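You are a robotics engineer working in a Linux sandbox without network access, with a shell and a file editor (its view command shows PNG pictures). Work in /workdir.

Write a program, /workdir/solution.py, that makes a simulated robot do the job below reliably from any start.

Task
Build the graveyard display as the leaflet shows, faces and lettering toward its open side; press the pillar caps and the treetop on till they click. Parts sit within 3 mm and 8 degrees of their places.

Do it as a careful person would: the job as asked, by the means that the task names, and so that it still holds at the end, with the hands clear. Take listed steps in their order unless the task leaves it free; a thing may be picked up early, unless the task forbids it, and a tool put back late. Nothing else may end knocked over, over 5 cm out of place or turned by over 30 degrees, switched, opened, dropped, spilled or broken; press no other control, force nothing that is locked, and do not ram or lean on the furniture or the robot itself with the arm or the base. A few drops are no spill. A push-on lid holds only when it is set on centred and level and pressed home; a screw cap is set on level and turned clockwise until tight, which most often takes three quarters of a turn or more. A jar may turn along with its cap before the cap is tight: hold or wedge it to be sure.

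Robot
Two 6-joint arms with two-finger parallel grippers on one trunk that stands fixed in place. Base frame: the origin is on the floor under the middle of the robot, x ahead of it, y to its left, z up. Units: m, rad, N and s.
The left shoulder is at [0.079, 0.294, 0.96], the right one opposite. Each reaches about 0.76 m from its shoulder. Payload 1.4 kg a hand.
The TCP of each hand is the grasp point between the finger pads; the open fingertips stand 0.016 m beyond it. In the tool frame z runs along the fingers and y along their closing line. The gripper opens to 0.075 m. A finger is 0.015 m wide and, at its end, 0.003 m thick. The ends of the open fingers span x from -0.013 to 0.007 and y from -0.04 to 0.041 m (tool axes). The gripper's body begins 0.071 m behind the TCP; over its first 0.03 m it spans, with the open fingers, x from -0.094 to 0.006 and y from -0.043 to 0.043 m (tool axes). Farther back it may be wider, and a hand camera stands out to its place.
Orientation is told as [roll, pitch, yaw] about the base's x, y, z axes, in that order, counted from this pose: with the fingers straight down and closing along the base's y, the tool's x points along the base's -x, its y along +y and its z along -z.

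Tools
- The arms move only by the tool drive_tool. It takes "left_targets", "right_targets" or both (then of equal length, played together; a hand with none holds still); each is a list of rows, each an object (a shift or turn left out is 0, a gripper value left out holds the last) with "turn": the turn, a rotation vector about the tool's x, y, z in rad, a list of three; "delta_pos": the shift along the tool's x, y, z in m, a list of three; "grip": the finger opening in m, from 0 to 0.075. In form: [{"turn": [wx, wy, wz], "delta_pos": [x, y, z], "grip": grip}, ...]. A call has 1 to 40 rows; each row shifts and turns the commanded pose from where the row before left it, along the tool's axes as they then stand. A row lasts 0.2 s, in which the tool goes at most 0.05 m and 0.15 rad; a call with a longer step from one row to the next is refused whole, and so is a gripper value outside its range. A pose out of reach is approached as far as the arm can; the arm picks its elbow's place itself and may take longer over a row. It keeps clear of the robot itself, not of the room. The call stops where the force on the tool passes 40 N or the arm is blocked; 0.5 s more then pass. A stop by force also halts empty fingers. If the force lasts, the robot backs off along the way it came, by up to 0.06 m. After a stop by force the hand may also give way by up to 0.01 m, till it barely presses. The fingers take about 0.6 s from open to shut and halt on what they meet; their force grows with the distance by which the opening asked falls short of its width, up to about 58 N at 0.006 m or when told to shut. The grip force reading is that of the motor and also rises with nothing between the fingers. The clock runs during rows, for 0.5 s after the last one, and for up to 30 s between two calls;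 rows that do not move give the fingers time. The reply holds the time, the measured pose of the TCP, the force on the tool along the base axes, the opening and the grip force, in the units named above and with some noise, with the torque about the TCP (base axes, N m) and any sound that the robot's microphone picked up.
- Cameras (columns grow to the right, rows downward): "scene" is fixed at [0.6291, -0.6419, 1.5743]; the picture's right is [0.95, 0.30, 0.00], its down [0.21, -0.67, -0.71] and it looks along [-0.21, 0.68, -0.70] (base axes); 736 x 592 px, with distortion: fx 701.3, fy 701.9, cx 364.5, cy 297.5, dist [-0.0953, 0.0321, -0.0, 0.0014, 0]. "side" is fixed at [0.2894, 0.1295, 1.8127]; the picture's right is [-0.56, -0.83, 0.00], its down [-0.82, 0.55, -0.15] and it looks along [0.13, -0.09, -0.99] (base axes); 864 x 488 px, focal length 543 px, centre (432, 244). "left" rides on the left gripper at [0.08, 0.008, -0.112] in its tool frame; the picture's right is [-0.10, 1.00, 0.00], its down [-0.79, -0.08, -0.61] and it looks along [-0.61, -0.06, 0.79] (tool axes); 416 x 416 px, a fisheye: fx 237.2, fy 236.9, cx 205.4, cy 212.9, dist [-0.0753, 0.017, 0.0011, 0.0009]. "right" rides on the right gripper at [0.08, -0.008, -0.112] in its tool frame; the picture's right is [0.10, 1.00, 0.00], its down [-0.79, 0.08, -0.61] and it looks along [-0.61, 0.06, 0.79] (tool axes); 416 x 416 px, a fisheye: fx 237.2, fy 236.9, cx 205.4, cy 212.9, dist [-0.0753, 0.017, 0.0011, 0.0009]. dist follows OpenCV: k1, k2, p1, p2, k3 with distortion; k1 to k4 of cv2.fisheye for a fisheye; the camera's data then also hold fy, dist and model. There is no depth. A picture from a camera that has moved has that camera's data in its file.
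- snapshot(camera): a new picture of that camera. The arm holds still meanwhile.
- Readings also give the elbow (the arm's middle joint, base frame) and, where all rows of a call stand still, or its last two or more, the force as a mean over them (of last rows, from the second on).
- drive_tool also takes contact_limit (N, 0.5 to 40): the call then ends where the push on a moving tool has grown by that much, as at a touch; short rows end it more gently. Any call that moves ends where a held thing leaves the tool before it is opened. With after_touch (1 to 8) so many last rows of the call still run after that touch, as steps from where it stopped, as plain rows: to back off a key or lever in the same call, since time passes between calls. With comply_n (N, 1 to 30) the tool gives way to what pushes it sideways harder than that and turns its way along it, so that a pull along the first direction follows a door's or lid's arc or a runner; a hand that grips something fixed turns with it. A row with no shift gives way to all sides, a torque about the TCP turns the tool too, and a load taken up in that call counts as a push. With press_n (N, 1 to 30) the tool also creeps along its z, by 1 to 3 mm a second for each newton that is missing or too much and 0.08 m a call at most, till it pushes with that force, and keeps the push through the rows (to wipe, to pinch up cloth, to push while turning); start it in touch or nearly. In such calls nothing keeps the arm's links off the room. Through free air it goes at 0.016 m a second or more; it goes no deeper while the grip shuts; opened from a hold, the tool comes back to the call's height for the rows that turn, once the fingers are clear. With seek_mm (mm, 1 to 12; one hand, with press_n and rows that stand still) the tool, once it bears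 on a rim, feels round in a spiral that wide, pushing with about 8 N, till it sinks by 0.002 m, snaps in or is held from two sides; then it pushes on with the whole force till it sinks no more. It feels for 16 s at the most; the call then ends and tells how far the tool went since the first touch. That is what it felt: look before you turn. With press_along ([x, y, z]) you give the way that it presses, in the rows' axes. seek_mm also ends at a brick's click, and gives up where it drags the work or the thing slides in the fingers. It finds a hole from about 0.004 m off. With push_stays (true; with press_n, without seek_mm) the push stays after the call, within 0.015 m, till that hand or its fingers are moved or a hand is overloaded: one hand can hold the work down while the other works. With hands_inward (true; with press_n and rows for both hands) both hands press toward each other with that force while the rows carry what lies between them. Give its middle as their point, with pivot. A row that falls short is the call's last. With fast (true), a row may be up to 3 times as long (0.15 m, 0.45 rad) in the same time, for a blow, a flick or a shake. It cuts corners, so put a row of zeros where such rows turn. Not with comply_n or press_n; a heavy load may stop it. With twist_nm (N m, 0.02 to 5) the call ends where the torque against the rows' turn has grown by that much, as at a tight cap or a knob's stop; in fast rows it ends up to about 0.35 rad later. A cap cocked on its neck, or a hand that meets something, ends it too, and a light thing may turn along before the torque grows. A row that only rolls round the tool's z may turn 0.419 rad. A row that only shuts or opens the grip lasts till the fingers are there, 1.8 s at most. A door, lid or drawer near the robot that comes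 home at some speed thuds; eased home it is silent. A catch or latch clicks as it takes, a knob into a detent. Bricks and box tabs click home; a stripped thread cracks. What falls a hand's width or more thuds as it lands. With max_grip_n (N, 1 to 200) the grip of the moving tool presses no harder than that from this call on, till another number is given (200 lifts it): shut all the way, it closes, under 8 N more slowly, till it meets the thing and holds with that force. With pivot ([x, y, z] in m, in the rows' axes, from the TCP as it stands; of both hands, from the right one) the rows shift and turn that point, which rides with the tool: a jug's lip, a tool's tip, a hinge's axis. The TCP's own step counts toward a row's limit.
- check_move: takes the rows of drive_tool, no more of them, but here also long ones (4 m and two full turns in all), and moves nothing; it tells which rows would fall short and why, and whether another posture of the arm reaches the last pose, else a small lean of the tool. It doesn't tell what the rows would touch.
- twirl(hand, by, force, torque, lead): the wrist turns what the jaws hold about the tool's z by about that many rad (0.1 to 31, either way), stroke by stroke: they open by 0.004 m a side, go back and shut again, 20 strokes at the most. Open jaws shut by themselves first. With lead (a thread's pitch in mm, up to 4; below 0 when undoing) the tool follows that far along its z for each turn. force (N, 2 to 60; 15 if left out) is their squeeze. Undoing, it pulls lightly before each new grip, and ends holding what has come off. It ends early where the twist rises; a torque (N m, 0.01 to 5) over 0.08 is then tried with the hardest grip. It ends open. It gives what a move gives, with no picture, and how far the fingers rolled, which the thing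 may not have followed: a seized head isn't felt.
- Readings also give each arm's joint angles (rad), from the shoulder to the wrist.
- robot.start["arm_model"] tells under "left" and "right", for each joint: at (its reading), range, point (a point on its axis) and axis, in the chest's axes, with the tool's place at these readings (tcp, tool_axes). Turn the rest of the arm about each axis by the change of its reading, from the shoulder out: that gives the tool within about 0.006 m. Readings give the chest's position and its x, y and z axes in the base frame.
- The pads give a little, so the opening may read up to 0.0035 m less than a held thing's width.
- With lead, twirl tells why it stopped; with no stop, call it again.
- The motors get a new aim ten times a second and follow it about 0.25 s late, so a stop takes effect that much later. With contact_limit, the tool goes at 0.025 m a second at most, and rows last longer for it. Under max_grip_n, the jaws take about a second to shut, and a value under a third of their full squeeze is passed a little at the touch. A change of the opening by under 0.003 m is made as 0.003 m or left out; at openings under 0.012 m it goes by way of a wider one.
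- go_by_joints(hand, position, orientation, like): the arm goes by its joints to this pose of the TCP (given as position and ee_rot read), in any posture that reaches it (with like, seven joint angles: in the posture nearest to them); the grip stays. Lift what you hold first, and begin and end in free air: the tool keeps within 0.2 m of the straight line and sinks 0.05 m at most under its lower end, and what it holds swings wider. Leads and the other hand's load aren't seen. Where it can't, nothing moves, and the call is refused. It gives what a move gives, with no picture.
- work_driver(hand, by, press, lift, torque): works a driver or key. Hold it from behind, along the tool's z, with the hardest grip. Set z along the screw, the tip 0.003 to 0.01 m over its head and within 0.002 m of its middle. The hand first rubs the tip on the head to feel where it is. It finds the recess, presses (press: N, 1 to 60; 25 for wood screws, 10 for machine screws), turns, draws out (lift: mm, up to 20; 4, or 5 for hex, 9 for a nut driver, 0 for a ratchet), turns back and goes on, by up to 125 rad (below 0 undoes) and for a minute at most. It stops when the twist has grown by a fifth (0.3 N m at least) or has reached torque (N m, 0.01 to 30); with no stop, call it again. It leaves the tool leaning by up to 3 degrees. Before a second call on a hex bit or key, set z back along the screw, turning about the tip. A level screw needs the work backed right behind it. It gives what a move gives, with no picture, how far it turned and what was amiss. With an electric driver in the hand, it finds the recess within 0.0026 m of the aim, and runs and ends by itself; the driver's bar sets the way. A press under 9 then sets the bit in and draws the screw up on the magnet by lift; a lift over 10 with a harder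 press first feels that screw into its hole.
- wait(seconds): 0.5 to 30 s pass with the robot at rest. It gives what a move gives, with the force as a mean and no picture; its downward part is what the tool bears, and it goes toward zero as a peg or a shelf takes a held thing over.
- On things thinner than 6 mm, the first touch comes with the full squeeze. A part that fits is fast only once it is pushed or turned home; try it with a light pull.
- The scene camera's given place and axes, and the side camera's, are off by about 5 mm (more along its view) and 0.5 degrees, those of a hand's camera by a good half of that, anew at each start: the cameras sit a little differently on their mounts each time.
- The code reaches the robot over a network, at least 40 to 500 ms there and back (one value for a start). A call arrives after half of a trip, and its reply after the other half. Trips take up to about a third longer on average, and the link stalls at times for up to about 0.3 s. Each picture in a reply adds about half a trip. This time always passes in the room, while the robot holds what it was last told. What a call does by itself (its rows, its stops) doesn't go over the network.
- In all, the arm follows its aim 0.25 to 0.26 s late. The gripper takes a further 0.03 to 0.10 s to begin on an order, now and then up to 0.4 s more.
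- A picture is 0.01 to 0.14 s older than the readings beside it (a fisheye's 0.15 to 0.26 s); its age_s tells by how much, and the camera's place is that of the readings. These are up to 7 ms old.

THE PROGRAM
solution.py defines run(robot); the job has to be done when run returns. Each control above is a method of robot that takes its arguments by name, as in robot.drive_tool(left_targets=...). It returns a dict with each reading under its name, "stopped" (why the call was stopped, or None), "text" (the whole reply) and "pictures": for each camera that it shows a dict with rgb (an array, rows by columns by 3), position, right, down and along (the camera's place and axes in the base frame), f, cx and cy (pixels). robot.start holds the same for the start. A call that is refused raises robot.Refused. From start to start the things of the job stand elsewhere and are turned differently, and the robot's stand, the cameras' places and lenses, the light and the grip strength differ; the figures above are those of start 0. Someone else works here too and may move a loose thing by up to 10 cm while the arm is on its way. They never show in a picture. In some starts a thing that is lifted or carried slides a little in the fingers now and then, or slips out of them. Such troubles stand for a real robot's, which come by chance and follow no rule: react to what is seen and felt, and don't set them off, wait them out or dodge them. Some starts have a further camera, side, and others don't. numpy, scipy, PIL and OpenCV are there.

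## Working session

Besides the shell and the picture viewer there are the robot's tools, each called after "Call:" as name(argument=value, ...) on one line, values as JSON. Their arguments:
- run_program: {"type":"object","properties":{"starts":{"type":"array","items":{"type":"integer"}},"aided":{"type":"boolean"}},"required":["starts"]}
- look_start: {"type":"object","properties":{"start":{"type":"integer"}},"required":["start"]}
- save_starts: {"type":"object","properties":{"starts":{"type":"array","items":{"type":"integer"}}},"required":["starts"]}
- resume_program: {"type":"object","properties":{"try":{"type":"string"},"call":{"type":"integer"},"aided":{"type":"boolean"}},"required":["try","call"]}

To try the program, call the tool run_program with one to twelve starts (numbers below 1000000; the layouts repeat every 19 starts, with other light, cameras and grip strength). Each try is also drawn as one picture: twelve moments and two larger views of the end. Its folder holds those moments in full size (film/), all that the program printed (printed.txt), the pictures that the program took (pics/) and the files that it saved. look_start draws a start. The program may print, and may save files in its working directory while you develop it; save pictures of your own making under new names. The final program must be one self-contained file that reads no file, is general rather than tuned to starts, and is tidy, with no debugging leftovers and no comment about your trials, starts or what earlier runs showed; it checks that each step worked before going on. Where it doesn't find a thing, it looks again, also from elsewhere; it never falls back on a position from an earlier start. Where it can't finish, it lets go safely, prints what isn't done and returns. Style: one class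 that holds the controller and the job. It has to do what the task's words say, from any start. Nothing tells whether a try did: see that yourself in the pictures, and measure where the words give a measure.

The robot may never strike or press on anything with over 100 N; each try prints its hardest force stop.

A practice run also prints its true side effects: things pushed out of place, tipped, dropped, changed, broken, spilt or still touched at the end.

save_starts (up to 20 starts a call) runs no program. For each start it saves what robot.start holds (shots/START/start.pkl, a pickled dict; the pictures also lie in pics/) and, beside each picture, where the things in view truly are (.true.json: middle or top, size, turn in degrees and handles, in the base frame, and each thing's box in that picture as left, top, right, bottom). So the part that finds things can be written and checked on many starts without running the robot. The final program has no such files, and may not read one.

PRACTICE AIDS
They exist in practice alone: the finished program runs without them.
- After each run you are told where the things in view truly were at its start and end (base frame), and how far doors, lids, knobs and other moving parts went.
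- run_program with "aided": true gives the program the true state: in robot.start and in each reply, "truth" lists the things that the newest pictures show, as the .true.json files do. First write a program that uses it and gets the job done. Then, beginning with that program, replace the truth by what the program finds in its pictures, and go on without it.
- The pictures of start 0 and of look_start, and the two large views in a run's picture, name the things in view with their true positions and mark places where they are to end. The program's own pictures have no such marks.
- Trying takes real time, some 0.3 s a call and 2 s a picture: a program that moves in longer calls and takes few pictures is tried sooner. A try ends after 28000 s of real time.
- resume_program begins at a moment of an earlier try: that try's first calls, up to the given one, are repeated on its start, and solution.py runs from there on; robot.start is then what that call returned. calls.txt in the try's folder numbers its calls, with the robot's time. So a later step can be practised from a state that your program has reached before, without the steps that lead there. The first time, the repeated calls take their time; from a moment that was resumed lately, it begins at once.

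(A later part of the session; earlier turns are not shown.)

```bash
cd /workdir && cat src/e_core.py
```

```text
# ---------------------------------------------------------------- the controller and the job

class Builder:
    """Builds the graveyard display. One filter estimates the arms' flaws and the places of all things."""

    def __init__(self, robot):
        self.robot = robot
        self.covariance = np.zeros((0, 0))
        self.frames = []
        self.seated = {}
        self.reserved = []
        self.mirages = []
        self.clicks = self.drags = 0
        self.busy = None
        self.surveyed = self.doubtful = False
        self.audited = set()
        self.chance = np.random.default_rng(0)
        self.arms = [self.add_arm("left", 1), self.add_arm("right", -1)]
        self.things = [self.add_thing(KINDS[name]) for name in ("rack", "stand", "leaflet", "plinth")]
        self.rack, self.stand, self.leaflet, self.plinth = self.things
        self.parts = [self.add_thing(seat.kind) for seat in SEATS]
        self.things += self.parts
        self.read(robot.start)

    # ------------------------------------------------------------ estimation

    def add_state(self, covariance):
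        first = len(self.covariance)
        self.covariance = block_diag(self.covariance, covariance)
        return slice(first, len(self.covariance))

    def add_frame(self, parent, place, spreads):
        frame = Record(slot=self.add_state(np.diag(np.square(spreads))), parent=parent, place=place)
        self.frames.append(frame)
        return frame

    def add_arm(self, name, side):
        start = self.robot.start
        angles = np.array(start[name + "_joint angles"])[JOINT_READINGS]
        arm = Record(slot=self.add_state(np.diag(FLAW_SPREADS ** 2)), name=name, side=side, flaws=FLAW_MEANS.copy(),
                     angles=angles, way=np.zeros(6), bias=np.zeros(3), held=None, pinch=None, parked=False,
                     lags=LAG_MEANS.copy(), doubt=np.diag(np.r_[np.zeros(6), LAG_SPREADS] ** 2), surprise=0,
                     lens=make_lens(start["pictures"][name]), table=None)
        self.rebase(arm, angles, 3)
        arm.root = self.add_frame(None, nudged(arm_root(side), np.array([0, 0, 0, 0, -0.011, 0])),
                                  [1 * MM, 1 * MM, 3 * MM, 0.007, 0.007, 0.001])
        arm.camera = self.add_frame(arm, CAMERA_MOUNTS[side], [3.5 * MM, 3.5 * MM, 4.5 * MM, 0.005, 0.005, 0.005])
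        return arm

    def add_thing(self, kind):
        thing = self.add_frame(None, np.eye(4), np.zeros(6))
        thing.kind, thing.shape, thing.lost, thing.faced, thing.fast = kind, kind.shape, True, False, False
        thing.failures, thing.setbacks, thing.searches, thing.signs = 0, 0, 0, np.zeros(len(FACE_SPINS))
        return thing

    def locate(self, frame):
        """The pose of a frame (of an arm: its tool) in the room, and how it depends on the filter's state."""
        if frame is None:
            return np.eye(4), np.zeros((6, len(self.covariance)))
        if hasattr(frame, "angles"):
            table = flaw_table(frame.side, frame.angles, frame.way)
            joints = arm_frames(frame.side, frame.angles + table @ frame.flaws)
            parent, local, own = frame.root, joints[6], arm_jacobian(frame.side, joints) @ table
        else:
            parent, local, own = frame.parent, frame.place, np.eye(6)
        base, jacobian = self.locate(parent)
        place = base @ local
        jacobian = lever(place[:3, 3] - base[:3, 3]) @ jacobian
        jacobian[:, frame.slot] = both(base[:3, :3]) @ own
        return place, jacobian

    def where(self, frame):
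        return self.locate(frame)[0]

    def relate(self, origin, frame):
        """Like locate, but as seen from another frame."""
        base, base_jacobian = self.locate(origin)
        place, jacobian = self.locate(frame)
        return (inverse(base) @ place,
                both(base[:3, :3].T) @ (jacobian - lever(place[:3, 3] - base[:3, 3]) @ base_jacobian))

    def attach(self, thing, parent):
        thing.place, jacobian = self.relate(parent, thing)
        thing.parent = parent
        self.covariance[thing.slot] = jacobian @ self.covariance
        self.covariance[:, thing.slot] = self.covariance @ jacobian.T

    def loosen(self, thing, spreads, about=None):
        """Allow that a thing has moved by so much (mm and degrees), turning about a point in its parent's frame."""
        back = lever(np.zeros(3) if about is None else thing.place[:3, 3] - about)
        spreads = np.multiply(spreads, UNITS) * (RACK_PLAY if thing.parent is self.rack else 1)
        self.covariance[thing.slot, thing.slot] += back @ np.diag(spreads ** 2) @ back.T

    def reset(self, thing, parent, place, spreads, about=None):
        thing.parent, thing.place, thing.lost = parent, place, False
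        self.covariance[thing.slot] = self.covariance[:, thing.slot] = 0
        self.loosen(thing, spreads, about)

    def fuse(self, sightings):
        """Take in sightings: each gives evidence on the pose of a frame as seen from its origin."""
        information = block_diag(*[s.information for s in sightings])
        total = np.zeros(len(self.covariance))
        for _ in range(3):
            relations = [self.relate(s.origin, s.frame) for s in sightings]
            jacobian = np.vstack([r[1] for r in relations])
            pull = np.concatenate([s.pull + s.information @ difference(s.place, r[0])
                                   for s, r in zip(sightings, relations)])
            shared = self.covariance @ jacobian.T
            gain = shared @ np.linalg.inv(np.eye(len(pull)) + information @ jacobian @ shared)
            step = gain @ (pull + information @ jacobian @ total) - total
            total += step
            for arm in self.arms:
                arm.flaws += step[arm.slot]
            for frame in self.frames:
                frame.place = nudged(frame.place, step[frame.slot])
            if np.abs(step).max() < 0.003:
                break
        self.covariance -= gain @ information @ shared.T
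        self.covariance = (self.covariance + self.covariance.T) / 2

    # ------------------------------------------------------------ readings and motion

    def read(self, reply):
        self.clicks += "snap" in reply.get("text", "")
        for arm in self.arms:
            name = arm.name + "_"
            angles = np.array(reply[name + "joint angles"])[JOINT_READINGS]
            arm.position = np.array(reply[name + "position"]) - arm_root(arm.side)[:3, 3]
            frames = arm_frames(arm.side, angles)
            slope = arm_jacobian(arm.side, frames)[:3]
            angles = angles + slope.T @ np.linalg.solve(slope @ slope.T + 0.01 * np.eye(3),
                                                        arm.position - arm.bias - frames[6, :3, 3])
            change = angles - arm.angles
            if np.abs(change).max() > 0.003 or norm(slope @ change) > 0.4 * MM:
                arm.way = np.clip(arm.way + change / JOINT_PLAY * (np.abs(change) > 0.001), -1, 1)
                arm.angles = angles
                self.wander(arm, np.exp(-norm(change) / 0.6))
            arm.gap = reply[name + "finger_gap"]
            arm.squeeze = reply[name + "grip_force"]
            arm.force = np.array(reply.get(name + "mean force") or reply[name + "ft_force"])

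    def wander(self, arm, kept):
        own = slice(arm.slot.start, arm.slot.start + 6)
        arm.flaws[:6] *= kept
        self.covariance[own] *= kept
        self.covariance[:, own] *= kept
        self.covariance[own, own] += np.diag((1 - kept * kept) * FLAW_SPREADS[:6] ** 2)

    def readings_for(self, arm, tool):
        """The joint readings at which the tool truly has this pose, coming from where it is."""
        q = solve_arm(arm.side, inverse(arm.root.place) @ tool)[0]
        way = np.clip(arm.way + (q - self.posture(arm)) / 0.002, -1, 1)
        return q - flaw_table(arm.side, q - arm.flaws[6:12], way) @ arm.flaws

    @staticmethod
    def rebase(arm, command, doubt):
        """Take it that the robot holds this command, give or take so many times its usual noise."""
        arm.command, arm.aim = command, arm_frames(arm.side, command)[6]
        back = lever(-arm.aim[:3, 3])
        arm.doubt[:6] = arm.doubt[:, :6] = 0
        arm.doubt[:6, :6] = doubt ** 2 * back @ AIM_NOISE @ back.T

    def send(self, arm, commands, grip=None, **options):
        """Drive through commanded joint angles, one row each, setting the fingers halfway. Rows count to four decimals only."""
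        rows, aim = [], arm.aim
        for q in commands:
            step = inverse(aim) @ arm_frames(arm.side, q)[6]
            shift, spin = step[:3, 3].round(4), turn_vector(step[:3, :3]).round(4)
            rows.append({"delta_pos": shift.tolist(), "turn": spin.tolist()})
            aim = aim @ pose(shift, turn(spin))
        if grip is not None:
            rows[len(rows) // 2]["grip"] = float(grip)
        reply = self.robot.drive_tool(**{arm.name + "_targets": rows}, **options)
        arm.command, arm.aim = commands[-1], aim
        self.read(reply)
        self.note("reply", reply)
        reply["cut short"] = bool(reply["stopped"]) or "out of reach" in reply["text"]
        if reply["cut short"]:
            self.rebase(arm, arm.angles + arm.way * JOINT_LAG * (not reply["stopped"]), 12)
        if arm.held and "left the tool" in reply["text"]:
            self.drop(arm)
        return reply

    def drop(self, arm):
        thing, arm.held = arm.held, None
        self.attach(thing, None)
        self.lose(thing)
        raise RuntimeError(f"the {thing.kind.name} has slipped out of the fingers")

    def follow(self, arm, path, rest=0, free=True, **options):
        """Move along joint readings, one row each, leading each joint by its friction."""
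        commands, way, reached = [], np.zeros(6), [arm.angles]
        for i, q in enumerate(path):
            ahead = path[min(i + 2, len(path) - 1)] - reached[-1]
            way = np.where(np.abs(ahead) > 0.0015, np.sign(ahead), way)
            reached.append(np.where(way * (q - reached[-1]) > 0, q, reached[-1]))
            commands.append(q + lag_table(arm.side, q, way) @ arm.lags)
        commands = self.paced(arm, commands) + commands[-1:] * rest
        for first in range(0, len(commands), 40):
            if self.send(arm, commands[first:first + 40], **options)["cut short"]:
                return
        if free and len(path) + rest > 3:
            self.learn_lags(arm, way, way * (reached[-1] - reached[-8:][0]) > 0.004)

    def learn_lags(self, arm, way, sliding):
        """From where a free move ends, correct the joints' lags and the pose that the robot is taken to aim at."""
        frames = arm_frames(arm.side, arm.angles)
        slope, table = arm_jacobian(arm.side, frames), lag_table(arm.side, arm.angles, way)
        effect = np.hstack([-lever(frames[6, :3, 3]), slope @ table])
        error = difference(arm.aim, frames[6]) - slope @ table @ arm.lags
        noise = slope @ np.diag((np.where(sliding, 0.15, 0.7) * JOINT_LAG + 0.001) ** 2) @ slope.T + AIM_NOISE
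        surprise = error @ np.linalg.solve(effect @ arm.doubt @ effect.T + noise, error)
        if min(surprise, arm.surprise) > 40:
            self.rebase(arm, arm.command, 12)
        spread = effect @ arm.doubt @ effect.T + noise
        gain = arm.doubt @ effect.T @ np.linalg.inv(spread) * min(1.0, 12 / (error @ np.linalg.solve(spread, error)))
        step = gain @ error
        self.note("lag", error, surprise, arm)
        arm.aim, arm.lags = pose(step[:3], turn(step[3:6])) @ arm.aim, arm.lags + step[6:]
        arm.command, arm.surprise = solve_arm(arm.side, arm.aim)[0], surprise
        arm.doubt -= gain @ effect @ arm.doubt
        arm.doubt[:6, :6] += 0.002 * AIM_NOISE

    @staticmethod
    def paced(arm, commands):
        """The commands, with others put in where a step is too long for a row."""
        out = [arm.command]
        for q in commands:
            start = out[-1]
            for count in range(1, 99):
                between = np.linspace(start, q, count + 1)
                poses = [arm_frames(arm.side, b)[6] for b in between]
                steps = np.array([difference(a, b) for a, b in zip(poses, poses[1:])])
                if np.linalg.norm(steps[:, :3], axis=1).max() < 0.045 and np.linalg.norm(steps[:, 3:], axis=1).max() < 0.14:
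                    break
            out += list(between[1:])
        return out[1:]

    def glide(self, arm, tool, rows=4, rest=0, **options):
        """Move the tool to a pose in a straight line, easing in."""
        start = self.where(arm)
        step = difference(tool, start)
        shares = np.sin(np.linspace(0, np.pi / 2, rows + 1)[1:])
        self.follow(arm, [self.readings_for(arm, nudged(start, k * step)) for k in shares], rest, **options)

    def land(self, arm, tool, point, lift, rest=1):
        """Come down on a pose from a little off it, turning about a point on the way.

        Every joint then moves enough, to the very end, for its friction to act alike each time."""
        goal = solve_arm(arm.side, inverse(arm.root.place) @ tool)[0]
        axes = joint_axes(arm.side, arm.root.place @ arm_frames(arm.side, goal))[3:]
        ways = np.array([[shifted(turned_about(tool, point, share * 1.8 * DEG * np.dot(signs, axes)), share * lift)
                          for signs in product((-1, 1), repeat=3)] for share in (1, 1 / 3)])
        postures, strain = self.strain(arm, ways)
        late = 3 * (postures[1] - goal)
        moving = np.minimum(np.minimum(np.abs(late), (postures[0] - goal) * np.sign(late)) / JOINT_LAG, 3)
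        if self.where(arm)[2, 3] < tool[2, 3] + 3 * MM:
            self.glide(arm, shifted(self.where(arm), 0.7 * lift), 2, free=False)
        self.glide(arm, ways[0, np.argmax(moving.min(1) + moving[:, 1:4].min(1) - 0.3 * np.minimum(strain[0], 50))], 3, free=False)
        self.glide(arm, tool, 8, rest, free=False)

    def press(self, arm, angles, force, point):
        """Command what makes the joints' springs push with this force at a point of the tool."""
        frames = arm.root.place @ arm_frames(arm.side, self.posture(arm))
        torques = (lever(point - frames[6, :3, 3]) @ arm_jacobian(arm.side, frames))[:3].T @ force
        goal = angles + torques / JOINT_STIFFNESS
        return self.send(arm, self.paced(arm, np.linspace(arm.command, goal, 4)[1:]) + [goal] * 2)

    def set_grip(self, arm, gap, **options):
        return self.send(arm, [arm.command], grip=gap, **options)

    # ------------------------------------------------------------ seeing

    def snapshot(self, arm):
        picture = self.robot.snapshot(camera=arm.name)["pictures"][arm.name]
        tool = inverse(arm_root(arm.side)) @ given_pose(picture) @ inverse(CAMERA_MOUNTS[arm.side])
        arm.angles, arm.bias = solve_arm(arm.side, tool)[0], arm.position - tool[:3, 3]
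        view = self.blank_view(arm, self.where(arm.camera), arm.gap + 1.2 * MM * bool(arm.held))
        view.image = picture["rgb"].astype(np.float32)
        if arm.table is None:
            arm.table = table_tone(view.image, view.usable)
        view.table, view.traits = arm.table, traits_of(view.image, arm.table)
        view.bare = likeness(view.traits, 0).astype(np.float32)
        return view

    @staticmethod
    def blank_view(arm, camera, gap):
        lens, tool = arm.lens, inverse(arm.camera.place)
        palm = draw(lens, [Record(shape=PALM, place=tool)], (0, 0, lens.width, lens.height), False)[1][0]
        return Record(arm=arm, lens=lens, pose=camera, hand=Record(shape=hand_shape(arm.side, gap), place=tool, prior=None),
                      usable=lens.usable & (cv2.dilate((palm > 0).astype(np.uint8), np.ones((15, 15))) == 0))

    def scene(self, view, without=()):
        """The hand and all known bodies, in the camera's frame."""
        bodies = [(thing.shape, self.where(thing)) for thing in self.things if not thing.lost and thing not in without]
        bodies += [(BEAM, np.eye(4))] + ([(OPEN_TABLE, np.eye(4))] if self.rack.lost else [(BENCH, self.where(self.rack))])
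        return [view.hand] + [Record(shape=shape, place=inverse(view.pose) @ place) for shape, place in bodies]

    def study_hand(self, view):
        """Find how the camera sits on the hand from the fingers in its picture."""
        arm, place = view.arm, view.hand.place
        hand = Record(shape=view.hand.shape, place=place, prior=(place, np.diag(np.array([0.004] * 3 + [0.005] * 3) ** -2)),
                      roughness=lambda _: np.diag(np.array([0.5 * MM] * 3 + [0.003] * 3) ** 2))
        match(view, [hand], (40, 150, 390, 370), [5, 5, 4, 3, 2, 2, 1, 1, 0, 0, 0])
        self.fuse([sighting(arm.camera, arm, **vars(hand.evidence))])
        view.hand.place = inverse(arm.camera.place)

    def fit(self, view, thing):
        """Fit one thing's model to a view, starting from what the filter expects."""
        arm, lens = view.arm, view.lens
        expected, jacobian = self.relate(arm.camera, thing)
        spread = jacobian @ self.covariance @ jacobian.T + np.diag(np.array([0.3 * MM] * 3 + [0.003] * 3) ** 2)
        values, vectors = np.linalg.eigh(spread)
        steps, place = (vectors * np.sqrt(values)).T, expected
        doubt = max(np.abs(to_pixels(lens, apply(nudged(place, step), thing.shape.frame))
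                           - to_pixels(lens, apply(place, thing.shape.frame))).mean() for step in steps)
        if doubt > 3.5:
            steps = steps @ (both(view.pose[:3, :3]) @ lever(place[:3, :3] @ thing.shape.middle)).T
            place = inverse(view.pose) @ climb([view], thing.kind.dots, (view.pose @ place)[None], steps, self.chance, 90)[0]
            doubt = 2 + 0.05 * doubt
        box = pixel_box(lens, apply(place, thing.shape.frame), 8 + 4 * doubt)
        if box is None:
            return None
        own, scenery = list(thing.shape.solids), []
        for other in self.things:
            if other.parent is thing and not other.lost:
                own += moved(other.shape.solids, other.place)
            elif other is not thing and not other.lost:
                seen = inverse(view.pose) @ self.where(other)
                if pixel_box(lens, apply(seen, other.shape.frame), 0, box):
                    scenery += moved(other.shape.solids, seen)
        body = Record(shape=model(own), place=place, prior=(expected, np.linalg.inv(2 * spread)),
                      roughness=lambda place: model_spread(thing, place))
        bodies = [body, view.hand] + ([Record(shape=model(scenery), place=np.eye(4), prior=None)] if scenery else [])
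        copy = match(view, bodies, box, [level for level in (6, 4, 4, 3, 2, 2, 1.5) if level < 2.5 * doubt] + [1, 0.5, 0, 0])
        mine = (copy.spread.get(1, 0) > 0.3) & view.usable[box[1]:box[3], box[0]:box[2]]
        if mine.sum() < 30:
            return None
        found = sighting(arm.camera, thing, **vars(body.evidence))
        gain, covered, _ = support([view], thing.kind.dots, (view.pose @ body.place)[None])[:, 0]
        step = difference(body.place, expected)
        found.copy, found.backing = copy, 1.0 if thing is arm.held else gain / (covered + 1)
        found.misfit = float(np.mean(np.log1p(copy.misfit[mine] / 6)))
        found.surprise = float(np.sqrt(step @ np.linalg.solve(spread, step)))
        return found

    def track(self, view, thing, slack, about=None):
        """Update a thing's pose from a view, allowing for a move by the slack if need be. Tells whether it is there."""
        view.pose = self.where(view.arm.camera)
        expect(view, self.scene(view, self.parts + [thing]))
        found = self.fit(view, thing)
        if found and (found.misfit > 0.8 or found.surprise > 4.5 or found.backing < -0.1):
            self.loosen(thing, slack, about)
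            found = self.fit(view, thing)
        self.note("track", view, thing, found)
        if found and found.misfit < 0.9 and found.backing > -0.1:
            self.fuse([found])
            view.pose = self.where(view.arm.camera)
            return True
        return False

    def in_sight(self, view, thing):
        """How many pixels of a thing the view should show, as last expected."""
        return 0 if thing.lost else support([view], thing.kind.dots, self.where(thing)[None])[1, 0]

    def in_plain_sight(self, view, thing):
        """Whether the view should show a fair part of a thing, not hidden by other parts."""
        expect(view, self.scene(view, [thing]))
        shown = self.in_sight(view, thing)
        expect(view, self.scene(view, self.parts))
        return shown > max(150, 0.6 * self.in_sight(view, thing))

    def notice_gaps(self, view):
        """Count loose parts as lost, and the display as in doubt, if the view shows the bare ground in their places."""
        expect(view, self.scene(view, self.parts))
        for thing in self.parts:
            if not thing.lost and not thing.fast and thing.parent not in self.arms:
                gain, covered, _ = support([view], thing.kind.dots, self.where(thing)[None])[:, 0]
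                if gain < -0.62 * covered - 15 and self.in_plain_sight(view, thing):
                    self.note("gap", thing, gain, covered)
                    if thing in self.seated.values():
                        self.doubtful = True
                    else:
                        self.lose(thing)

    def lose(self, thing):
        thing.lost, thing.faced, thing.fast, thing.searches, thing.signs = True, False, False, 0, np.zeros(len(FACE_SPINS))
        self.unseat(thing)

    def unseat(self, thing):
        self.seated = {name: other for name, other in self.seated.items() if other is not thing}

    def note(self, *what):
        pass
```

```bash
cd /workdir && cat src/h_handle.py
```

```text
    # ------------------------------------------------------------ handling

    def travel(self, arm, tool, gap=None, rest=0):
        """Bring the tool to a pose by a clear route, setting the fingers on the way."""
        goal = solve_arm(arm.side, inverse(arm.root.place) @ tool)[0]
        for strictness in (0.75, 0.6, 0.45, 0.3):
            postures = self.route(arm, goal, arm.gap if gap is None else gap, strictness)
            if postures is not None:
                break
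        else:
            raise RuntimeError("no clear route")
        path, before = [], arm.angles
        for posture in postures[1:]:
            q = posture - arm.flaws[6:12]
            q = posture - flaw_table(arm.side, q, np.sign(q - before)) @ arm.flaws
            rows = int(np.max(np.abs(q - before) / [0.05, 0.06, 0.07, 0.1, 0.1, 0.1])) + 2
            path += [before + (q - before) * (0.5 - 0.5 * np.cos(np.pi * k / rows)) for k in range(1, rows + 1)]
            before = q
        arm.parked = False
        self.follow(arm, path, rest, **({} if gap is None else {"grip": gap}))
        if norm(self.where(arm)[:3, 3] - tool[:3, 3]) > 0.025:
            raise RuntimeError("the arm did not get through")

    def park(self, arm):
        if not arm.parked:
            self.travel(arm, pose((0.28, 0.45 * arm.side, 0.98), hand_turn(0, 15 * DEG)))
            arm.parked = True

    def retreat(self, arm):
        """Draw the hand up out of whatever stands on the table."""
        if not arm.held and self.where(arm)[2, 3] < TABLE + 0.08:
            self.glide(arm, self.where(arm) @ pose(-Z * 0.025), 3)
        rise = TABLE + 0.11 + 0.03 * bool(arm.held) - self.where(arm)[2, 3]
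        tools = np.array([shifted(self.where(arm), Z * share * rise) for share in (1, 0.75, 0.5, 0.25)])
        fitting = np.isfinite(self.strain(arm, tools)[1])
        if rise > 0.005 and fitting.any():
            self.glide(arm, tools[fitting.argmax()], 5)

    def check_room(self, arm, tool, gap, without):
        """Make sure that the arm can take this pose as things are known to stand now."""
        postures, strain = self.strain(arm, tool[None])
        if not np.isfinite(strain[0]) or self.room_for(arm, postures, gap, self.obstacles(without))[0] < -1.5 * MM:
            raise RuntimeError("there is no room for the hand")

    def widest(self, thing, move):
        """The widest useful opening with which the fingers get to a thing."""
        postures = self.strain(move.arm, self.stance(thing) @ move.grasp @ np.array([pose(-Z * back) for back in (0, 0.015, 0.03)]))[0]
        obstacles = self.obstacles([thing])
        room = self.room_for(move.arm, postures, move.opening, obstacles).min()
        for extra in (10 * MM, 6 * MM, 3 * MM):
            if self.room_for(move.arm, postures, move.opening + extra, obstacles).min() > min(room - 0.2 * MM, (OPENING + extra) / 2):
                return min(move.opening + extra, WIDE)
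        return move.opening

    def approach(self, arm, tool):
        """Bring the tool to a pose along its fingers, anew if it lands beside it. Tells whether it got there."""
        trim, back = np.zeros(3), -STAND_OFF * tool[:3, 2]
        for allowed in (2 * MM, 2.5 * MM, 3.2 * MM, 4.5 * MM):
            self.land(arm, shifted(tool, -trim), apply(tool, FINGERTIPS), back)
            error = (self.where(arm) - tool)[:3, 3]
            self.note("landed", difference(self.where(arm), tool), arm)
            if norm(error) < allowed:
                return True
            if norm(error) > 7 * MM:
                break
            trim += 0.4 * error
        self.glide(arm, shifted(tool, back), 4)
        return False

    def reach(self, thing, move):
        """Bring the fingers to a thing, after a last look at it."""
        arm, gap = move.arm, move.opening and self.widest(thing, move)
        self.park(self.other(arm))
        self.travel(arm, self.stance(thing) @ move.grasp @ pose(-Z * STAND_OFF), gap or None, 3)
        if not gap:
            self.set_grip(arm, 0, max_grip_n=200)
            if arm.gap > 1.5 * MM:
                self.set_grip(arm, 30 * MM)
                raise RuntimeError("the fingers have shut on something")
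        view = self.snapshot(arm)
        if thing is self.plinth or thing.parent is self.plinth:
            self.need_plinth(view)
        if thing is not self.plinth:
            self.loosen(thing, (0.5, 0.5, 0, 2 * (thing.parent is self.rack), 0, 1))
            self.find_again(view, thing, (6, 6, 2, 3, 3, 10))
        self.notice_gaps(view)
        tool = self.stance(thing) @ move.grasp
        self.check_room(arm, tool, gap, [thing, None if gap else self.seated.get("trunk")])
        if not self.approach(arm, tool):
            self.shake(thing)
            raise RuntimeError(f"the fingers do not get to the {thing.kind.name}")

    def shake(self, thing):
        """Allow that the fingers have pushed a thing aside or askew."""
        self.loosen(thing, (3, 3, 0, 0, 0, 3) if thing is self.plinth else (3, 3, 0.5, 5, 5, 6))

    def pinch(self, thing, move):
        arm = move.arm
        self.reach(thing, move)
        self.set_grip(arm, 0, max_grip_n=12 if move.leaning else 200)
        self.note("grip", arm, move)
        if not -4.5 * MM < arm.gap - move.width < (12 if move.leaning else 4) * MM:
            self.release(arm, move.opening)
            self.shake(thing)
            raise RuntimeError(f"the fingers did not get the {thing.kind.name}")

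    def take(self, thing, move):
        """Pinch a thing as the move says and lift it. A slanting pinch stays light until the thing is out of its slot."""
        arm = move.arm
        self.pinch(thing, move)
        start, across = self.where(arm), (self.stance(thing) @ move.held)[:3, 1]
        self.unseat(thing)
        self.attach(thing, arm)
        held = thing.place @ move.held
        middle = apply(held, move.spot)
        thing.place = shifted(turned_about(thing.place, middle, least_turn(held[:3, 1], Y)), -Y * middle[1])
        settled = thing.slot.start + np.array([1, 3, 5])
        self.covariance[settled] = self.covariance[:, settled] = 0
        arm.held, arm.pinch, thing.setbacks = thing, middle * [1, 0, 1], 0
        askew = 5 if move.leaning and thing.kind.name != "fence" else 0.7
        self.loosen(thing, (1.5, 0.25, 2.5, askew, 4, askew) if move.leaning else (0.3, 0.25, 0.3, 0.7, 1, 0.7), arm.pinch)
        if move.leaning:
            self.draw_out(arm, across * (across @ start[:3, 2]))
        self.glide(arm, shifted(start, Z * move.lift), 5, 3)
        self.track_held(self.snapshot(arm))

    def draw_out(self, arm, slant):
        """Pull ever harder on a thing that a slanting pinch may jam in its slot, until it comes. Then hold it fast."""
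        start, risen = self.where(arm), 0
        for force in np.arange(5, 16, 1.5):
            self.press(arm, self.readings_for(arm, shifted(start, Z * risen)), force * (Z + 0.5 * slant), apply(self.where(arm), arm.pinch))
            risen = (self.where(arm) - start)[2, 3]
            self.note("pull", force, arm.gap * 1e3, difference(self.where(arm), start) / UNITS)
            if risen > 12 * MM:
                break
        self.send(arm, [arm.command] * 3, grip=0, max_grip_n=200)

    def release(self, arm, gap):
        """Let go and draw the hand back along its fingers."""
        if arm.held:
            self.attach(arm.held, None)
            arm.held = None
        if gap:
            self.set_grip(arm, gap)
        self.glide(arm, self.where(arm) @ pose(-Z * STAND_OFF), 4, 3)

    def track_held(self, view):
        """Find how the held thing lies in the fingers now."""
        arm, thing = view.arm, view.arm.held
        self.loosen(thing, (0.15, 0.03, 0.15, 0.1, 0.3, 0.1), arm.pinch)
        if arm.gap < 1.2 * MM:
            self.drop(arm)
        for slack in ((1, 0.1, 3, 0.5, 4, 0.5), (4, 0.5, 5, 3, 20, 3)):
            if self.track(view, thing, slack, arm.pinch):
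                return
        raise RuntimeError(f"the {thing.kind.name} is not held as it should be")

    def put_down(self, thing, move):
        """Set the held thing on the table."""
        arm = move.arm
        goal = move.tool @ inverse(move.held)
        self.travel(arm, shifted(goal, Z * 0.03) @ inverse(thing.place), rest=3)
        view = self.snapshot(arm)
        self.loosen(thing, (0.15, 0.03, 0.15, 0.1, 0.3, 0.1), arm.pinch)
        self.track(view, thing, (1, 0.1, 3, 0.5, 4, 0.5), arm.pinch)
        self.glide(arm, shifted(goal, -Z * 0.5 * MM) @ inverse(thing.place), 6, 1, free=False)
        self.release(arm, move.width + OPENING)
        if lean_of(thing.place) < (thing.kind.rights + 8) * DEG:
            middle = apply(thing.place, thing.shape.middle)
            upright = turn(least_turn(thing.place[:3, 2], Z)) @ thing.place[:3, :3]
            self.reset(thing, None, resting(thing.shape, upright, *middle[:2]), (2, 2, 0.1, 0.1, 0.1, 3))
        else:
            self.loosen(thing, (1.5, 1.5, 1, 3, 3, 4))
        self.find_again(self.snapshot(arm), thing, (6, 6, 1, 5, 5, 10))

    def seat_pose(self, seat):
        """Where a seat truly is, given how the parts that carry it stand."""
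        place = self.where(getattr(self, seat.base)) @ seat.place
        tops = [apply(self.where(self.seated[name]), (0, 0, 0.06)) for name in seat.on if name in self.seated]
        if tops and len(tops) == len(seat.on):
            place[:2, 3] = np.mean(tops, 0)[:2]
        if len(tops) == 2:
            place[:3, :3] = rot_z(np.arctan2(*(tops[1] - tops[0])[1::-1]))
        return place

    def need_plinth(self, view):
        """Track the plinth in a view that must show it. If it has been moved, all plans are void."""
        before = self.where(self.plinth)
        if not self.watch_plinth(view) and self.plinth.lost or norm(self.where(self.plinth)[:3, 3] - before[:3, 3]) > 0.012:
            raise RuntimeError("the plinth is not where it was")

    def sight_seat(self, arm, seat):
        view = self.snapshot(arm)
        self.track_held(view)
        if seat.base == "plinth":
            self.need_plinth(view)
        else:
            self.track(view, getattr(self, seat.base), np.zeros(6))
        for name in seat.on:
            self.loosen(self.seated[name], (0.1, 0.1, 0, 0.15, 0.15, 0.3))
            if not self.track(view, self.seated[name], (0.3, 0.3, 0.3, 1, 1, 2)):
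                self.doubtful |= self.in_plain_sight(view, self.seated[name])

    def likely_gap(self, thing, seat, misses):
        """The shift from the seat that is most likely to fit, given the tool poses that did not."""
        base = getattr(self, seat.base)
        slope = both(self.where(base)[:3, :3]) @ self.relate(base, thing)[1]
        spread = (slope @ self.covariance @ slope.T)[:2, :2]
        grid = np.stack(np.meshgrid(*[np.arange(-24, 25) * 0.25 * MM] * 2), -1)
        belief = 0
        for share, wider in ((0.7, spread + np.eye(2) * (0.35 * MM) ** 2), (0.3, 6 * spread + np.eye(2) * (0.8 * MM) ** 2)):
            belief += share / np.sqrt(np.linalg.det(wider)) * np.exp(-0.5 * np.sum(grid @ np.linalg.inv(wider) * grid, -1))
        middle = self.seat_pose(seat)[:2, 3]
        for miss in misses:
            tried = (self.where(base) @ miss @ thing.place)[:2, 3] - middle
            belief *= 1 - 0.6 * np.exp(-0.5 * np.sum((grid - tried) ** 2, -1) / (0.55 * MM) ** 2)
        return np.r_[grid.reshape(-1, 2)[blurred(belief, 2.5).argmax()], 0]

    def insert(self, thing, seat, move):
        """Lower the held thing into its seat. Where it meets the rim, lift it and try again."""
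        arm, base = move.arm, getattr(self, seat.base)
        spin = pose(rotation=self.seat_pose(seat)[:3, :3].T @ (move.tool @ inverse(move.held))[:3, :3])

        def tool(height, aside=np.zeros(3)):
            return shifted(self.seat_pose(seat) @ spin, aside + Z * height) @ inverse(thing.place)

        def offset():
            return self.where(thing)[:3, 3] - self.seat_pose(seat)[:3, 3]

        def lower(height, rows, rest=1):
            self.glide(arm, shifted(aim, Z * (height - offset()[2] + (self.where(arm) - aim)[2, 3])), rows, rest, free=False)

        def sink():
            """Go down by stages for as long as the thing follows, then see that it has not just slid in the fingers."""
            while True:
                before = offset()[2]
                lower(max(before - 13 * MM, -4 * MM), 4, 2)
                if not 2 * MM < offset()[2] < before - 5 * MM:
                    break
            self.track_held(self.snapshot(arm))
            self.note("down", offset(), aside, seat, arm)
            return ((offset()[2] < max(5 * MM, 0.35 * rim) or seat.clicks) and norm(offset()[:2]) < 5 * MM
                    and lean_of(self.where(thing)) < 12 * DEG)

        rim = seat.depth
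        self.travel(arm, tool(rim + HOVER), rest=3)
        self.sight_seat(arm, seat)
        self.check_room(arm, tool(0), move.width, [thing])
        trim, gain, misses = np.zeros(3), 0.8, []
        for attempt in range(18):
            looking = attempt % 6 == 0
            height = rim + (7 if looking else 0.5) * MM
            aside = self.likely_gap(thing, seat, misses)
            aim = tool(height, aside - trim)
            self.land(arm, aim, self.seat_pose(seat)[:3, 3] + Z * height, Z * 12 * MM, 3 if looking else 1)
            error = (offset() - aside - Z * height) * [1, 1, looking]
            self.note("hover", offset(), aside, seat, arm)
            trim, gain = trim + gain * error, max(0.3, gain / (1 + gain))
            if looking:
                self.sight_seat(arm, seat)
            elif norm(error) < 1.8 * MM:
                misses.append(self.relate(base, arm)[0])
                lower(max(rim - 7 * MM, -2 * MM), 4)
                misses.append(self.relate(base, arm)[0])
                self.note("try", offset(), aside, seat, arm)
                if seat.kind.name == "cap":
                    thing.fast = offset()[2] < rim - 1.5 * MM and self.click(arm, thing.place[:3, 3], self.where(thing)[:3, 3])
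                    if thing.fast:
                        return
                elif offset()[2] < rim - 3 * MM:
                    if sink():
                        return
                    lower(rim + 3 * MM, 3)
                    self.check_room(arm, tool(0), move.width, [thing])
                elif len(misses) <= 2:
                    touching = self.relate(base, thing)[0]
                    touching[2, 3] += rim - 0.7 * MM - offset()[2]
                    self.fuse([sighting(base, thing, touching, np.diag([0, 0, (0.7 * MM) ** -2, 0, 0, 0]))])
        self.glide(arm, tool(rim + HOVER), 3)
        thing.setbacks, self.doubtful = thing.setbacks + 1, self.doubtful or bool(seat.on)
        raise RuntimeError(f"the {thing.kind.name} does not go in")

    def click(self, arm, tip, over, hardest=34):
        """Press down ever harder with a point of the tool, keeping it over a point, for as long as something resists.

        Tells whether something clicked."""
        start = shifted(self.where(arm), (over - apply(self.where(arm), tip)) * [1, 1, 0])
        point, trim, heard = apply(start, tip), np.zeros(3), self.clicks
        for force in range(6, hardest + 1, 4):
            drift = apply(self.where(arm), tip) - point
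            if norm(drift) > (8 + 0.2 * force) * MM:
                break
            trim -= 0.6 * drift * [1, 1, 0]
            reply = self.press(arm, self.readings_for(arm, shifted(start, trim + drift * Z)), -Z * force, point)
            self.note("press", force, (apply(self.where(arm), tip) - point) / MM, arm.force, reply["stopped"], self.clicks - heard)
            if self.clicks > heard or reply["stopped"]:
                break
        self.press(arm, arm.angles, np.zeros(3), point)
        return self.clicks > heard

    def place(self, thing, seat, move):
        """Put the held thing into a seat, let go and see how it stands."""
        arm, base = move.arm, getattr(self, seat.base)
        self.insert(thing, seat, move)
        self.release(arm, move.width + OPENING)
        loose = seat.clicks and not thing.fast
        place = inverse(self.where(base)) @ pose(self.seat_pose(seat)[:3, 3] + Z * 3 * MM * loose, rot_z(yaw_of(thing.place)))
        self.reset(thing, base, place, (0.7, 0.7, 2, 2, 2, 3) if loose else (0.3, 0.3, 0.3, 1, 1, 2))
        view = self.snapshot(arm)
        self.watch_plinth(view)
        expected, known = thing.place, self.covariance.copy()
        if not (self.track(view, thing, (3, 3, 5, 6, 6, 6)) and self.sits(thing, seat)):
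            thing.place, self.covariance, self.doubtful = expected, known, True
        self.note("placed", thing, seat, not self.doubtful)
        if seat.base == "plinth":
            self.seated[seat.name] = thing

    def sits(self, thing, seat):
        """Whether a part is in its seat; one that is yet to be pressed on may still stand higher."""
        place, goal = self.where(thing), self.seat_pose(seat)
        step = (place[:3, 3] - goal[:3, 3]) / MM
        spin = wrap(yaw_of(place) - yaw_of(goal), 2 * np.pi / thing.kind.turns)
        if seat.clicks:
            return thing.fast or norm(step[:2]) < 3 and step[2] < 7
        return (thing.faced and norm(step[:2]) < 2.8 and -4 < step[2] < 2.5 and lean_of(place) < 7 * DEG
                and (thing.kind.turns == ROUND or abs(spin) < (5 if thing.kind.name in ("doll", "ghost") else 10) * DEG))

    def carry(self, things, goals=None, seat=None):
        """Make the next move toward bringing one of the things to a goal pose, or out of the way."""
        self.busy = things[0]
        move = self.plan(things, goals, seat)
        if not move and self.busy.failures and self.busy.parent not in self.arms:
            move = self.make_room(things, goals, seat)
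        if not move and self.busy.parent in self.arms:
            move = self.any_way_down(self.busy)
        if not move:
            if self.busy.failures % 3 == 2 and self.busy.parent not in self.arms:
                self.lose(self.busy)
            raise RuntimeError(f"no way to move the {self.busy.kind.name}")
        thing = self.busy = move.thing
        self.note("plan", thing, seat.name if seat else "aside " + thing.kind.name, move)
        if not move.arm.held:
            self.take(thing, move)
            slip = difference(inverse(thing.place), move.held)
            if norm(slip[:3]) > 6 * MM or norm(slip[3:]) > 8 * DEG:
                return
        if move.seat:
            self.place(thing, move.seat, move)
        else:
            self.put_down(thing, move)

    def press_treetop(self, seat):
        """Press the treetop on with the shut fingers in its fork, holding the trunk upright."""
        tree = self.busy = self.seated[seat.name]
        options, obstacles = [], self.obstacles([tree, self.seated["trunk"]])
        for arm in self.arms:
            tools = self.where(tree) @ FORK_PRESSES
            postures, strain = self.strain(arm, np.array([tools, tools @ pose(-Z * STAND_OFF)]))
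            costs = strain.max(0) + np.where(self.room_for(arm, postures[0], 0, obstacles) > 2 * MM, 0, np.inf)
            costs += 0.4 * (np.arange(len(tools)) > 1) + self.chance.exponential(0.3 * tree.failures, len(tools))
            options += [Record(arm=arm, grasp=grasp, opening=0, cost=cost) for grasp, cost in zip(FORK_PRESSES, costs)]
        move = min(options, key=lambda move: move.cost)
        if not np.isfinite(move.cost):
            raise RuntimeError("the treetop is out of reach")
        self.note("fork", move.arm.name, move.cost)
        self.reach(tree, move)
        home = pose((self.where(self.plinth) @ seat.place)[:3, 3], rot_z(yaw_of(self.where(tree))))
        tree.fast |= self.click(move.arm, FINGERTIPS, apply(home, FORK), 10 if tree.fast else 34)
        self.release(move.arm, 0)
        self.reset(tree, self.plinth, inverse(self.where(self.plinth)) @ home, (1.5, 1.5, 0.5 if tree.fast else 2.5, 2, 2, 3))
        view = self.snapshot(move.arm)
        self.watch_plinth(view)
        if not self.track(view, tree, (6, 6, 2, 6, 6, 8)) and not tree.fast:
            self.lose(tree)
        self.note("placed", tree, seat, tree.fast)
        if not self.done(seat):
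            self.doubtful = True
            raise RuntimeError("the treetop is not on yet")
```

```bash
cd /workdir && cat src/i_job.py
```

```text
    # ------------------------------------------------------------ moving the plinth within reach

    def hardship(self, places):
        """For poses of the plinth: how hard the arms would find it to fill the open seats."""
        roots = np.array([arm.root.place[:2, 3] for arm in self.arms])
        fetching = (np.maximum(np.linalg.norm(roots - self.where(self.rack)[:2, 3], axis=1) - 0.56, 0) / 0.05) ** 2
        total = np.zeros(len(places))
        for seat in SEATS:
            if self.done(seat):
                continue
            if seat.kind.name == "fence":
                strains = [self.strain(arm, (places @ seat.place)[:, None] @ FENCE_HOLDS)[1].min(1) for arm in self.arms]
                total += np.minimum(np.min(strains + (fetching - fetching.min())[:, None], 0), 30)
            else:
                distances = np.linalg.norm((places @ seat.place)[:, None, :2, 3] - roots, axis=-1).min(1)
                total += (np.maximum(distances - (0.5 if seat.clicks else 0.54), 0) / (0.04 if seat.clicks else 0.06)) ** 2
        return total

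    def better_place(self):
        """A shift of the plinth that is worth making and the parts in its way, or None."""
        here, bench = self.where(self.plinth), self.where(self.rack)
        now = self.hardship(here[None])[0]
        if now < (12 if self.drags else 5):
            return None
        grid = np.stack(np.meshgrid(np.arange(-0.03, 0.42, 0.01), np.arange(-0.175, 0.02, 0.01), [0]), -1).reshape(-1, 3)
        shifts = (apply(bench, grid) - here[:3, 3]) * [1, 1, 0]
        places = np.array([shifted(here, shift) for shift in shifts])
        corners = (inverse(bench) @ places) @ np.array([(x * MM, y * MM, 0, 1) for x, y in CORNERS.values()]).T
        costs = self.hardship(places) + 6 * np.linalg.norm(shifts, axis=1) + (np.maximum(-0.225 - corners[:, 1].min(1), 0) / 0.015) ** 4
        shifts, costs = shifts[costs < now], costs[costs < now]
        ways = np.linspace(0, 1, 7)[:, None, None, None] * (shifts @ here[:3, :3])[:, None, :2]
        blockers = []
        for thing in self.things:
            points = thinned(apply(inverse(here) @ self.where(thing), thing.kind.points)[:, :2], 0.012)
            if thing is self.leaflet:
                points = apply(inverse(here) @ self.where(thing), np.linspace((-0.21, 0, 0), (0.21, 0, 0), 30))[:, :2]
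            if thing.lost or thing is self.plinth or thing.parent is self.plinth:
                continue
            room = np.abs(points - ways).max(-1).min(-1) - 0.084
            if thing in self.parts and thing.parent is None:
                blocking = (room.min(0) < np.minimum(0.012, room[0] - 0.002)) | (room[-1] < 0.012)
                blockers.append((thing, blocking))
                costs = costs + 0.7 * blocking
            else:
                costs = costs + np.where(room.min(0) < np.minimum(0.008, room[0] - 0.001), np.inf, 0)
        if not len(costs) or costs.min() > now - 2:
            return None
        best = costs.argmin()
        self.note("drag", shifts[best] * 1e3, now, costs[best], [thing.kind.name for thing, blocking in blockers if blocking[best]])
        return shifts[best], [thing for thing, blocking in blockers if blocking[best]]

    def drag(self, shift):
        """Slide the plinth, holding it by two free pegs or by a part that stands in a square pocket."""
        self.busy, options = self.plinth, []
        riders = [thing for thing in self.things if thing is self.plinth or thing.parent is self.plinth]
        carriers = {name for seat in SEATS if seat.name in self.seated for name in seat.on}
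        for handle in [self.plinth] + [thing for name, thing in self.seated.items() if name not in carriers
                                       and thing.kind.name in ("mound", "headstone", "pillar")]:
            grasps = grasp_table(handle.kind)
            station = self.source_station(handle, grasps)
            station.costs += self.make_station(grasps, shifted(station.place, shift)).costs
            station.checked = np.isinf(station.costs)
            for index, arm in enumerate(self.arms):
                self.check_station(station, grasps, index, np.zeros(len(grasps.costs)), self.obstacles([handle]))
                costs = np.where(station.checked[index], station.costs[index], np.inf)
                for choice in zip(*np.unravel_index(np.argsort(costs, None)[:5], costs.shape)):
                    move = make_move(arm, grasps, *choice)
                    move.thing, move.cost = handle, costs[choice]
                    postures = self.strain(arm, (shifted(station.place, shift) @ move.grasp)[None])[0]
                    if np.isfinite(move.cost) and self.room_for(arm, postures, move.opening, self.obstacles(riders))[0] > 2 * MM:
                        options.append(move)
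        if not options:
            raise RuntimeError("the plinth cannot be brought within reach")
        move = min(options, key=lambda move: move.cost)
        self.note("handle", move.thing.kind.name, move.arm.name, move.cost, move.width * 1e3)
        self.pinch(move.thing, move)
        arm, start = move.arm, self.where(move.arm)
        self.glide(arm, shifted(start, shift), 4 + int(norm(shift) / 0.008), 1, free=False)
        place = self.where(arm) @ inverse(start) @ self.where(self.plinth)
        self.reset(self.plinth, None, pose((*place[:2, 3], TABLE), rot_z(yaw_of(place))), (2, 2, 0, 0, 0, 2))
        self.release(arm, move.opening)
        self.drags += 1
        self.need_plinth(self.snapshot(arm))

    # ------------------------------------------------------------ the job

    def done(self, seat):
        thing = self.seated.get(seat.name)
        if thing and seat.name == "treetop":
            return thing.fast and norm((thing.place[:3, 3] - seat.place[:3, 3])[:2]) < 2.5 * MM
        return bool(thing)

    def locked(self, seat):
        """Whether a seat's part carries another, or is shut in by a cap."""
        return any(seat.name in other.on or other.clicks and set(other.on) & set(seat.on)
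                   for other in SEATS if other.name in self.seated and other is not seat)

    def take_stock(self):
        """Count the parts as seated that sit in their seats."""
        for seat in SEATS:
            thing = self.occupant(seat)
            if (seat.name not in self.seated and thing and self.sits(thing, seat) and all(name in self.seated for name in seat.on)
                    and (thing.fast or seat.kind.name != "cap")):
                self.attach(thing, self.plinth)
                self.seated[seat.name] = thing

    def second_opinion(self, view, thing):
        """The step from where a part on the plinth is taken to be to where one view shows it, or None if it is not there.

        What the view cannot tell is not a number."""
        known = self.covariance.copy()
        self.loosen(thing, SEAT_DOUBT)
        found, self.covariance = self.fit(view, thing), known
        if not found or found.misfit > 0.9 or found.backing < -0.1:
            return None
        camera = self.relate(self.plinth, view.arm.camera)[0]
        scaled = both(camera[:3, :3]) * (SEAT_DOUBT * UNITS)[:, None]
        left = np.diag(np.linalg.inv(np.eye(6) + scaled @ found.information @ scaled.T))
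        self.note("opinion", thing, found, np.where(left < 0.5, difference(camera @ found.place, thing.place) / UNITS, np.nan))
        return np.where(left < 0.5, difference(camera @ found.place, thing.place), np.nan)

    def audit(self):
        """Look at the display from several sides and count out the parts that most views show to be amiss."""
        seats = [seat for seat in SEATS if seat.name in self.seated]
        middles = np.array([apply(self.where(self.seated[seat.name]), seat.kind.shape.middle) for seat in seats])
        opinions = {seat.name: [] for seat in seats}
        for view in islice(self.views_of(middles + Z * 0.012, np.ones((len(seats), len(SIDES))), self.arms, 0.18), 4):
            for seat in seats:
                if not self.plinth.lost and self.in_plain_sight(view, self.seated[seat.name]):
                    opinions[seat.name].append(self.second_opinion(view, self.seated[seat.name]))
        self.doubtful = self.plinth.lost
        for seat in seats[::-1]:
            thing, steps = self.seated[seat.name], [step for step in opinions[seat.name] if step is not None]
            thing.place = nudged(thing.place, np.nanmedian(steps + [np.zeros(6)], 0))
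            self.note("placed", thing, seat, self.sits(thing, seat), len(steps), len(opinions[seat.name]))
            if thing.fast or self.locked(seat):
                continue
            if len(opinions[seat.name]) > 2 * len(steps):
                self.lose(thing)
            elif not self.sits(thing, seat):
                self.loosen(thing, SEAT_DOUBT)
                self.unseat(thing)

    def fill(self, seat):
        """Make the next move toward filling a seat."""
        things = [arm.held for arm in self.arms if arm.held] or [
            thing for thing in self.parts if thing.kind is seat.kind and not thing.lost and thing not in self.seated.values()]
        if not things:
            raise RuntimeError(f"no {seat.kind.name} is to be found")
        if not things[0].faced and things[0].parent not in self.arms:
            self.busy = things[0]
            self.inspect(things[0])
        if things[0].faced:
            spins = FACE_SPINS[::3] if seat.name == "treetop" else FACE_SPINS[:1]
            self.carry(things, self.seat_pose(seat) @ spins, seat)
        else:
            spots = self.free_spots(things[0], self.obstacles(things))
            self.carry(things, [pose((x, y, TABLE), rot_z(yaw * DEG)) for x, y in spots for yaw in (-110, -90, -70)])

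    def step(self):
        """Do the next thing that the job needs. Tells whether there was any."""
        self.busy, self.reserved = None, []
        held = [arm.held for arm in self.arms if arm.held]
        if not self.surveyed:
            self.survey()
            return True
        if self.plinth.lost:
            self.search(self.plinth)
            return True
        self.take_stock()
        seat = next((seat for seat in SEATS if not self.done(seat)), None)
        stage = "whole" if seat is None else seat.kind.name if seat.kind.name in ("pillar", "cap") else None
        lost = [thing for thing in self.parts if thing.lost and thing.searches < (4 if seat and thing.kind is seat.kind else 2)]
        strays = [thing for thing in self.parts if not thing.lost and thing not in self.seated.values() and not held
                  and np.all(np.abs(apply(self.relate(self.plinth, thing)[0], thing.shape.middle)[:2]) < 0.09)]
        patience = len(self.seated) + sum(thing.failures for thing in self.parts)
        better = seat and self.plinth.failures < 3 + patience and self.better_place()
        if better:
            swept = [apply(shifted(self.where(self.plinth), k * better[0]), self.plinth.shape.solids[0].corners) for k in (0, 1)]
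            self.reserved = [make_obstacle(model([solid(np.vstack(swept) / MM, "grass")]), np.eye(4), 0.012)]
        if self.doubtful and self.seated:
            self.audit()
        elif held and (better or seat is None or held[0].kind is not seat.kind or held[0].setbacks > 1 and held[0].setbacks % 3 != 1):
            self.carry(held)
        elif lost and not held:
            self.search(min(lost, key=lambda thing: thing.searches))
        elif stage and stage not in self.audited and not held:
            self.audit()
            if all(self.done(other) for other in SEATS[:SEATS.index(seat) if seat else None]):
                self.audited.add(stage)
        elif seat is None:
            return False
        elif any(thing.kind is not seat.kind for thing in strays):
            self.carry([thing for thing in strays if thing.kind is not seat.kind][:1])
        elif better and better[1]:
            self.carry(better[1])
        elif better:
            self.drag(better[0])
        elif seat.name in self.seated:
            self.press_treetop(seat)
        else:
            self.fill(seat)
        return True

    def build(self):
        """Work until the display stands, or until too much has gone wrong."""
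        troubles, shaken = 0, False
        for _ in range(160):
            self.note("keep", "")
            try:
                if shaken:
                    shaken = False
                    for arm in self.arms:
                        self.retreat(arm)
                if not self.step():
                    break
            except Exception as trouble:
                self.note("trouble", trouble)
                troubles, shaken = troubles + 1, True
                if self.busy:
                    self.busy.failures += 1
                    self.busy.setbacks += 1
                if troubles > 30:
                    break
        self.finish()

    def finish(self):
        """Let go, draw both hands clear and say what is not done."""
        for arm in self.arms:
            if arm.held:
                lowest = apply(self.where(arm.held), arm.held.shape.corners)[:, 2].min()
                self.glide(arm, shifted(self.where(arm), Z * (TABLE - lowest)), 12, free=False, contact_limit=8)
                self.release(arm, arm.gap + OPENING)
            self.retreat(arm)
        for arm in self.arms:
            self.park(arm)
        undone = [seat.name for seat in SEATS if not self.done(seat)]
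        print("Not done: " + ", ".join(undone) + "." if undone else "The graveyard display is built.")
```

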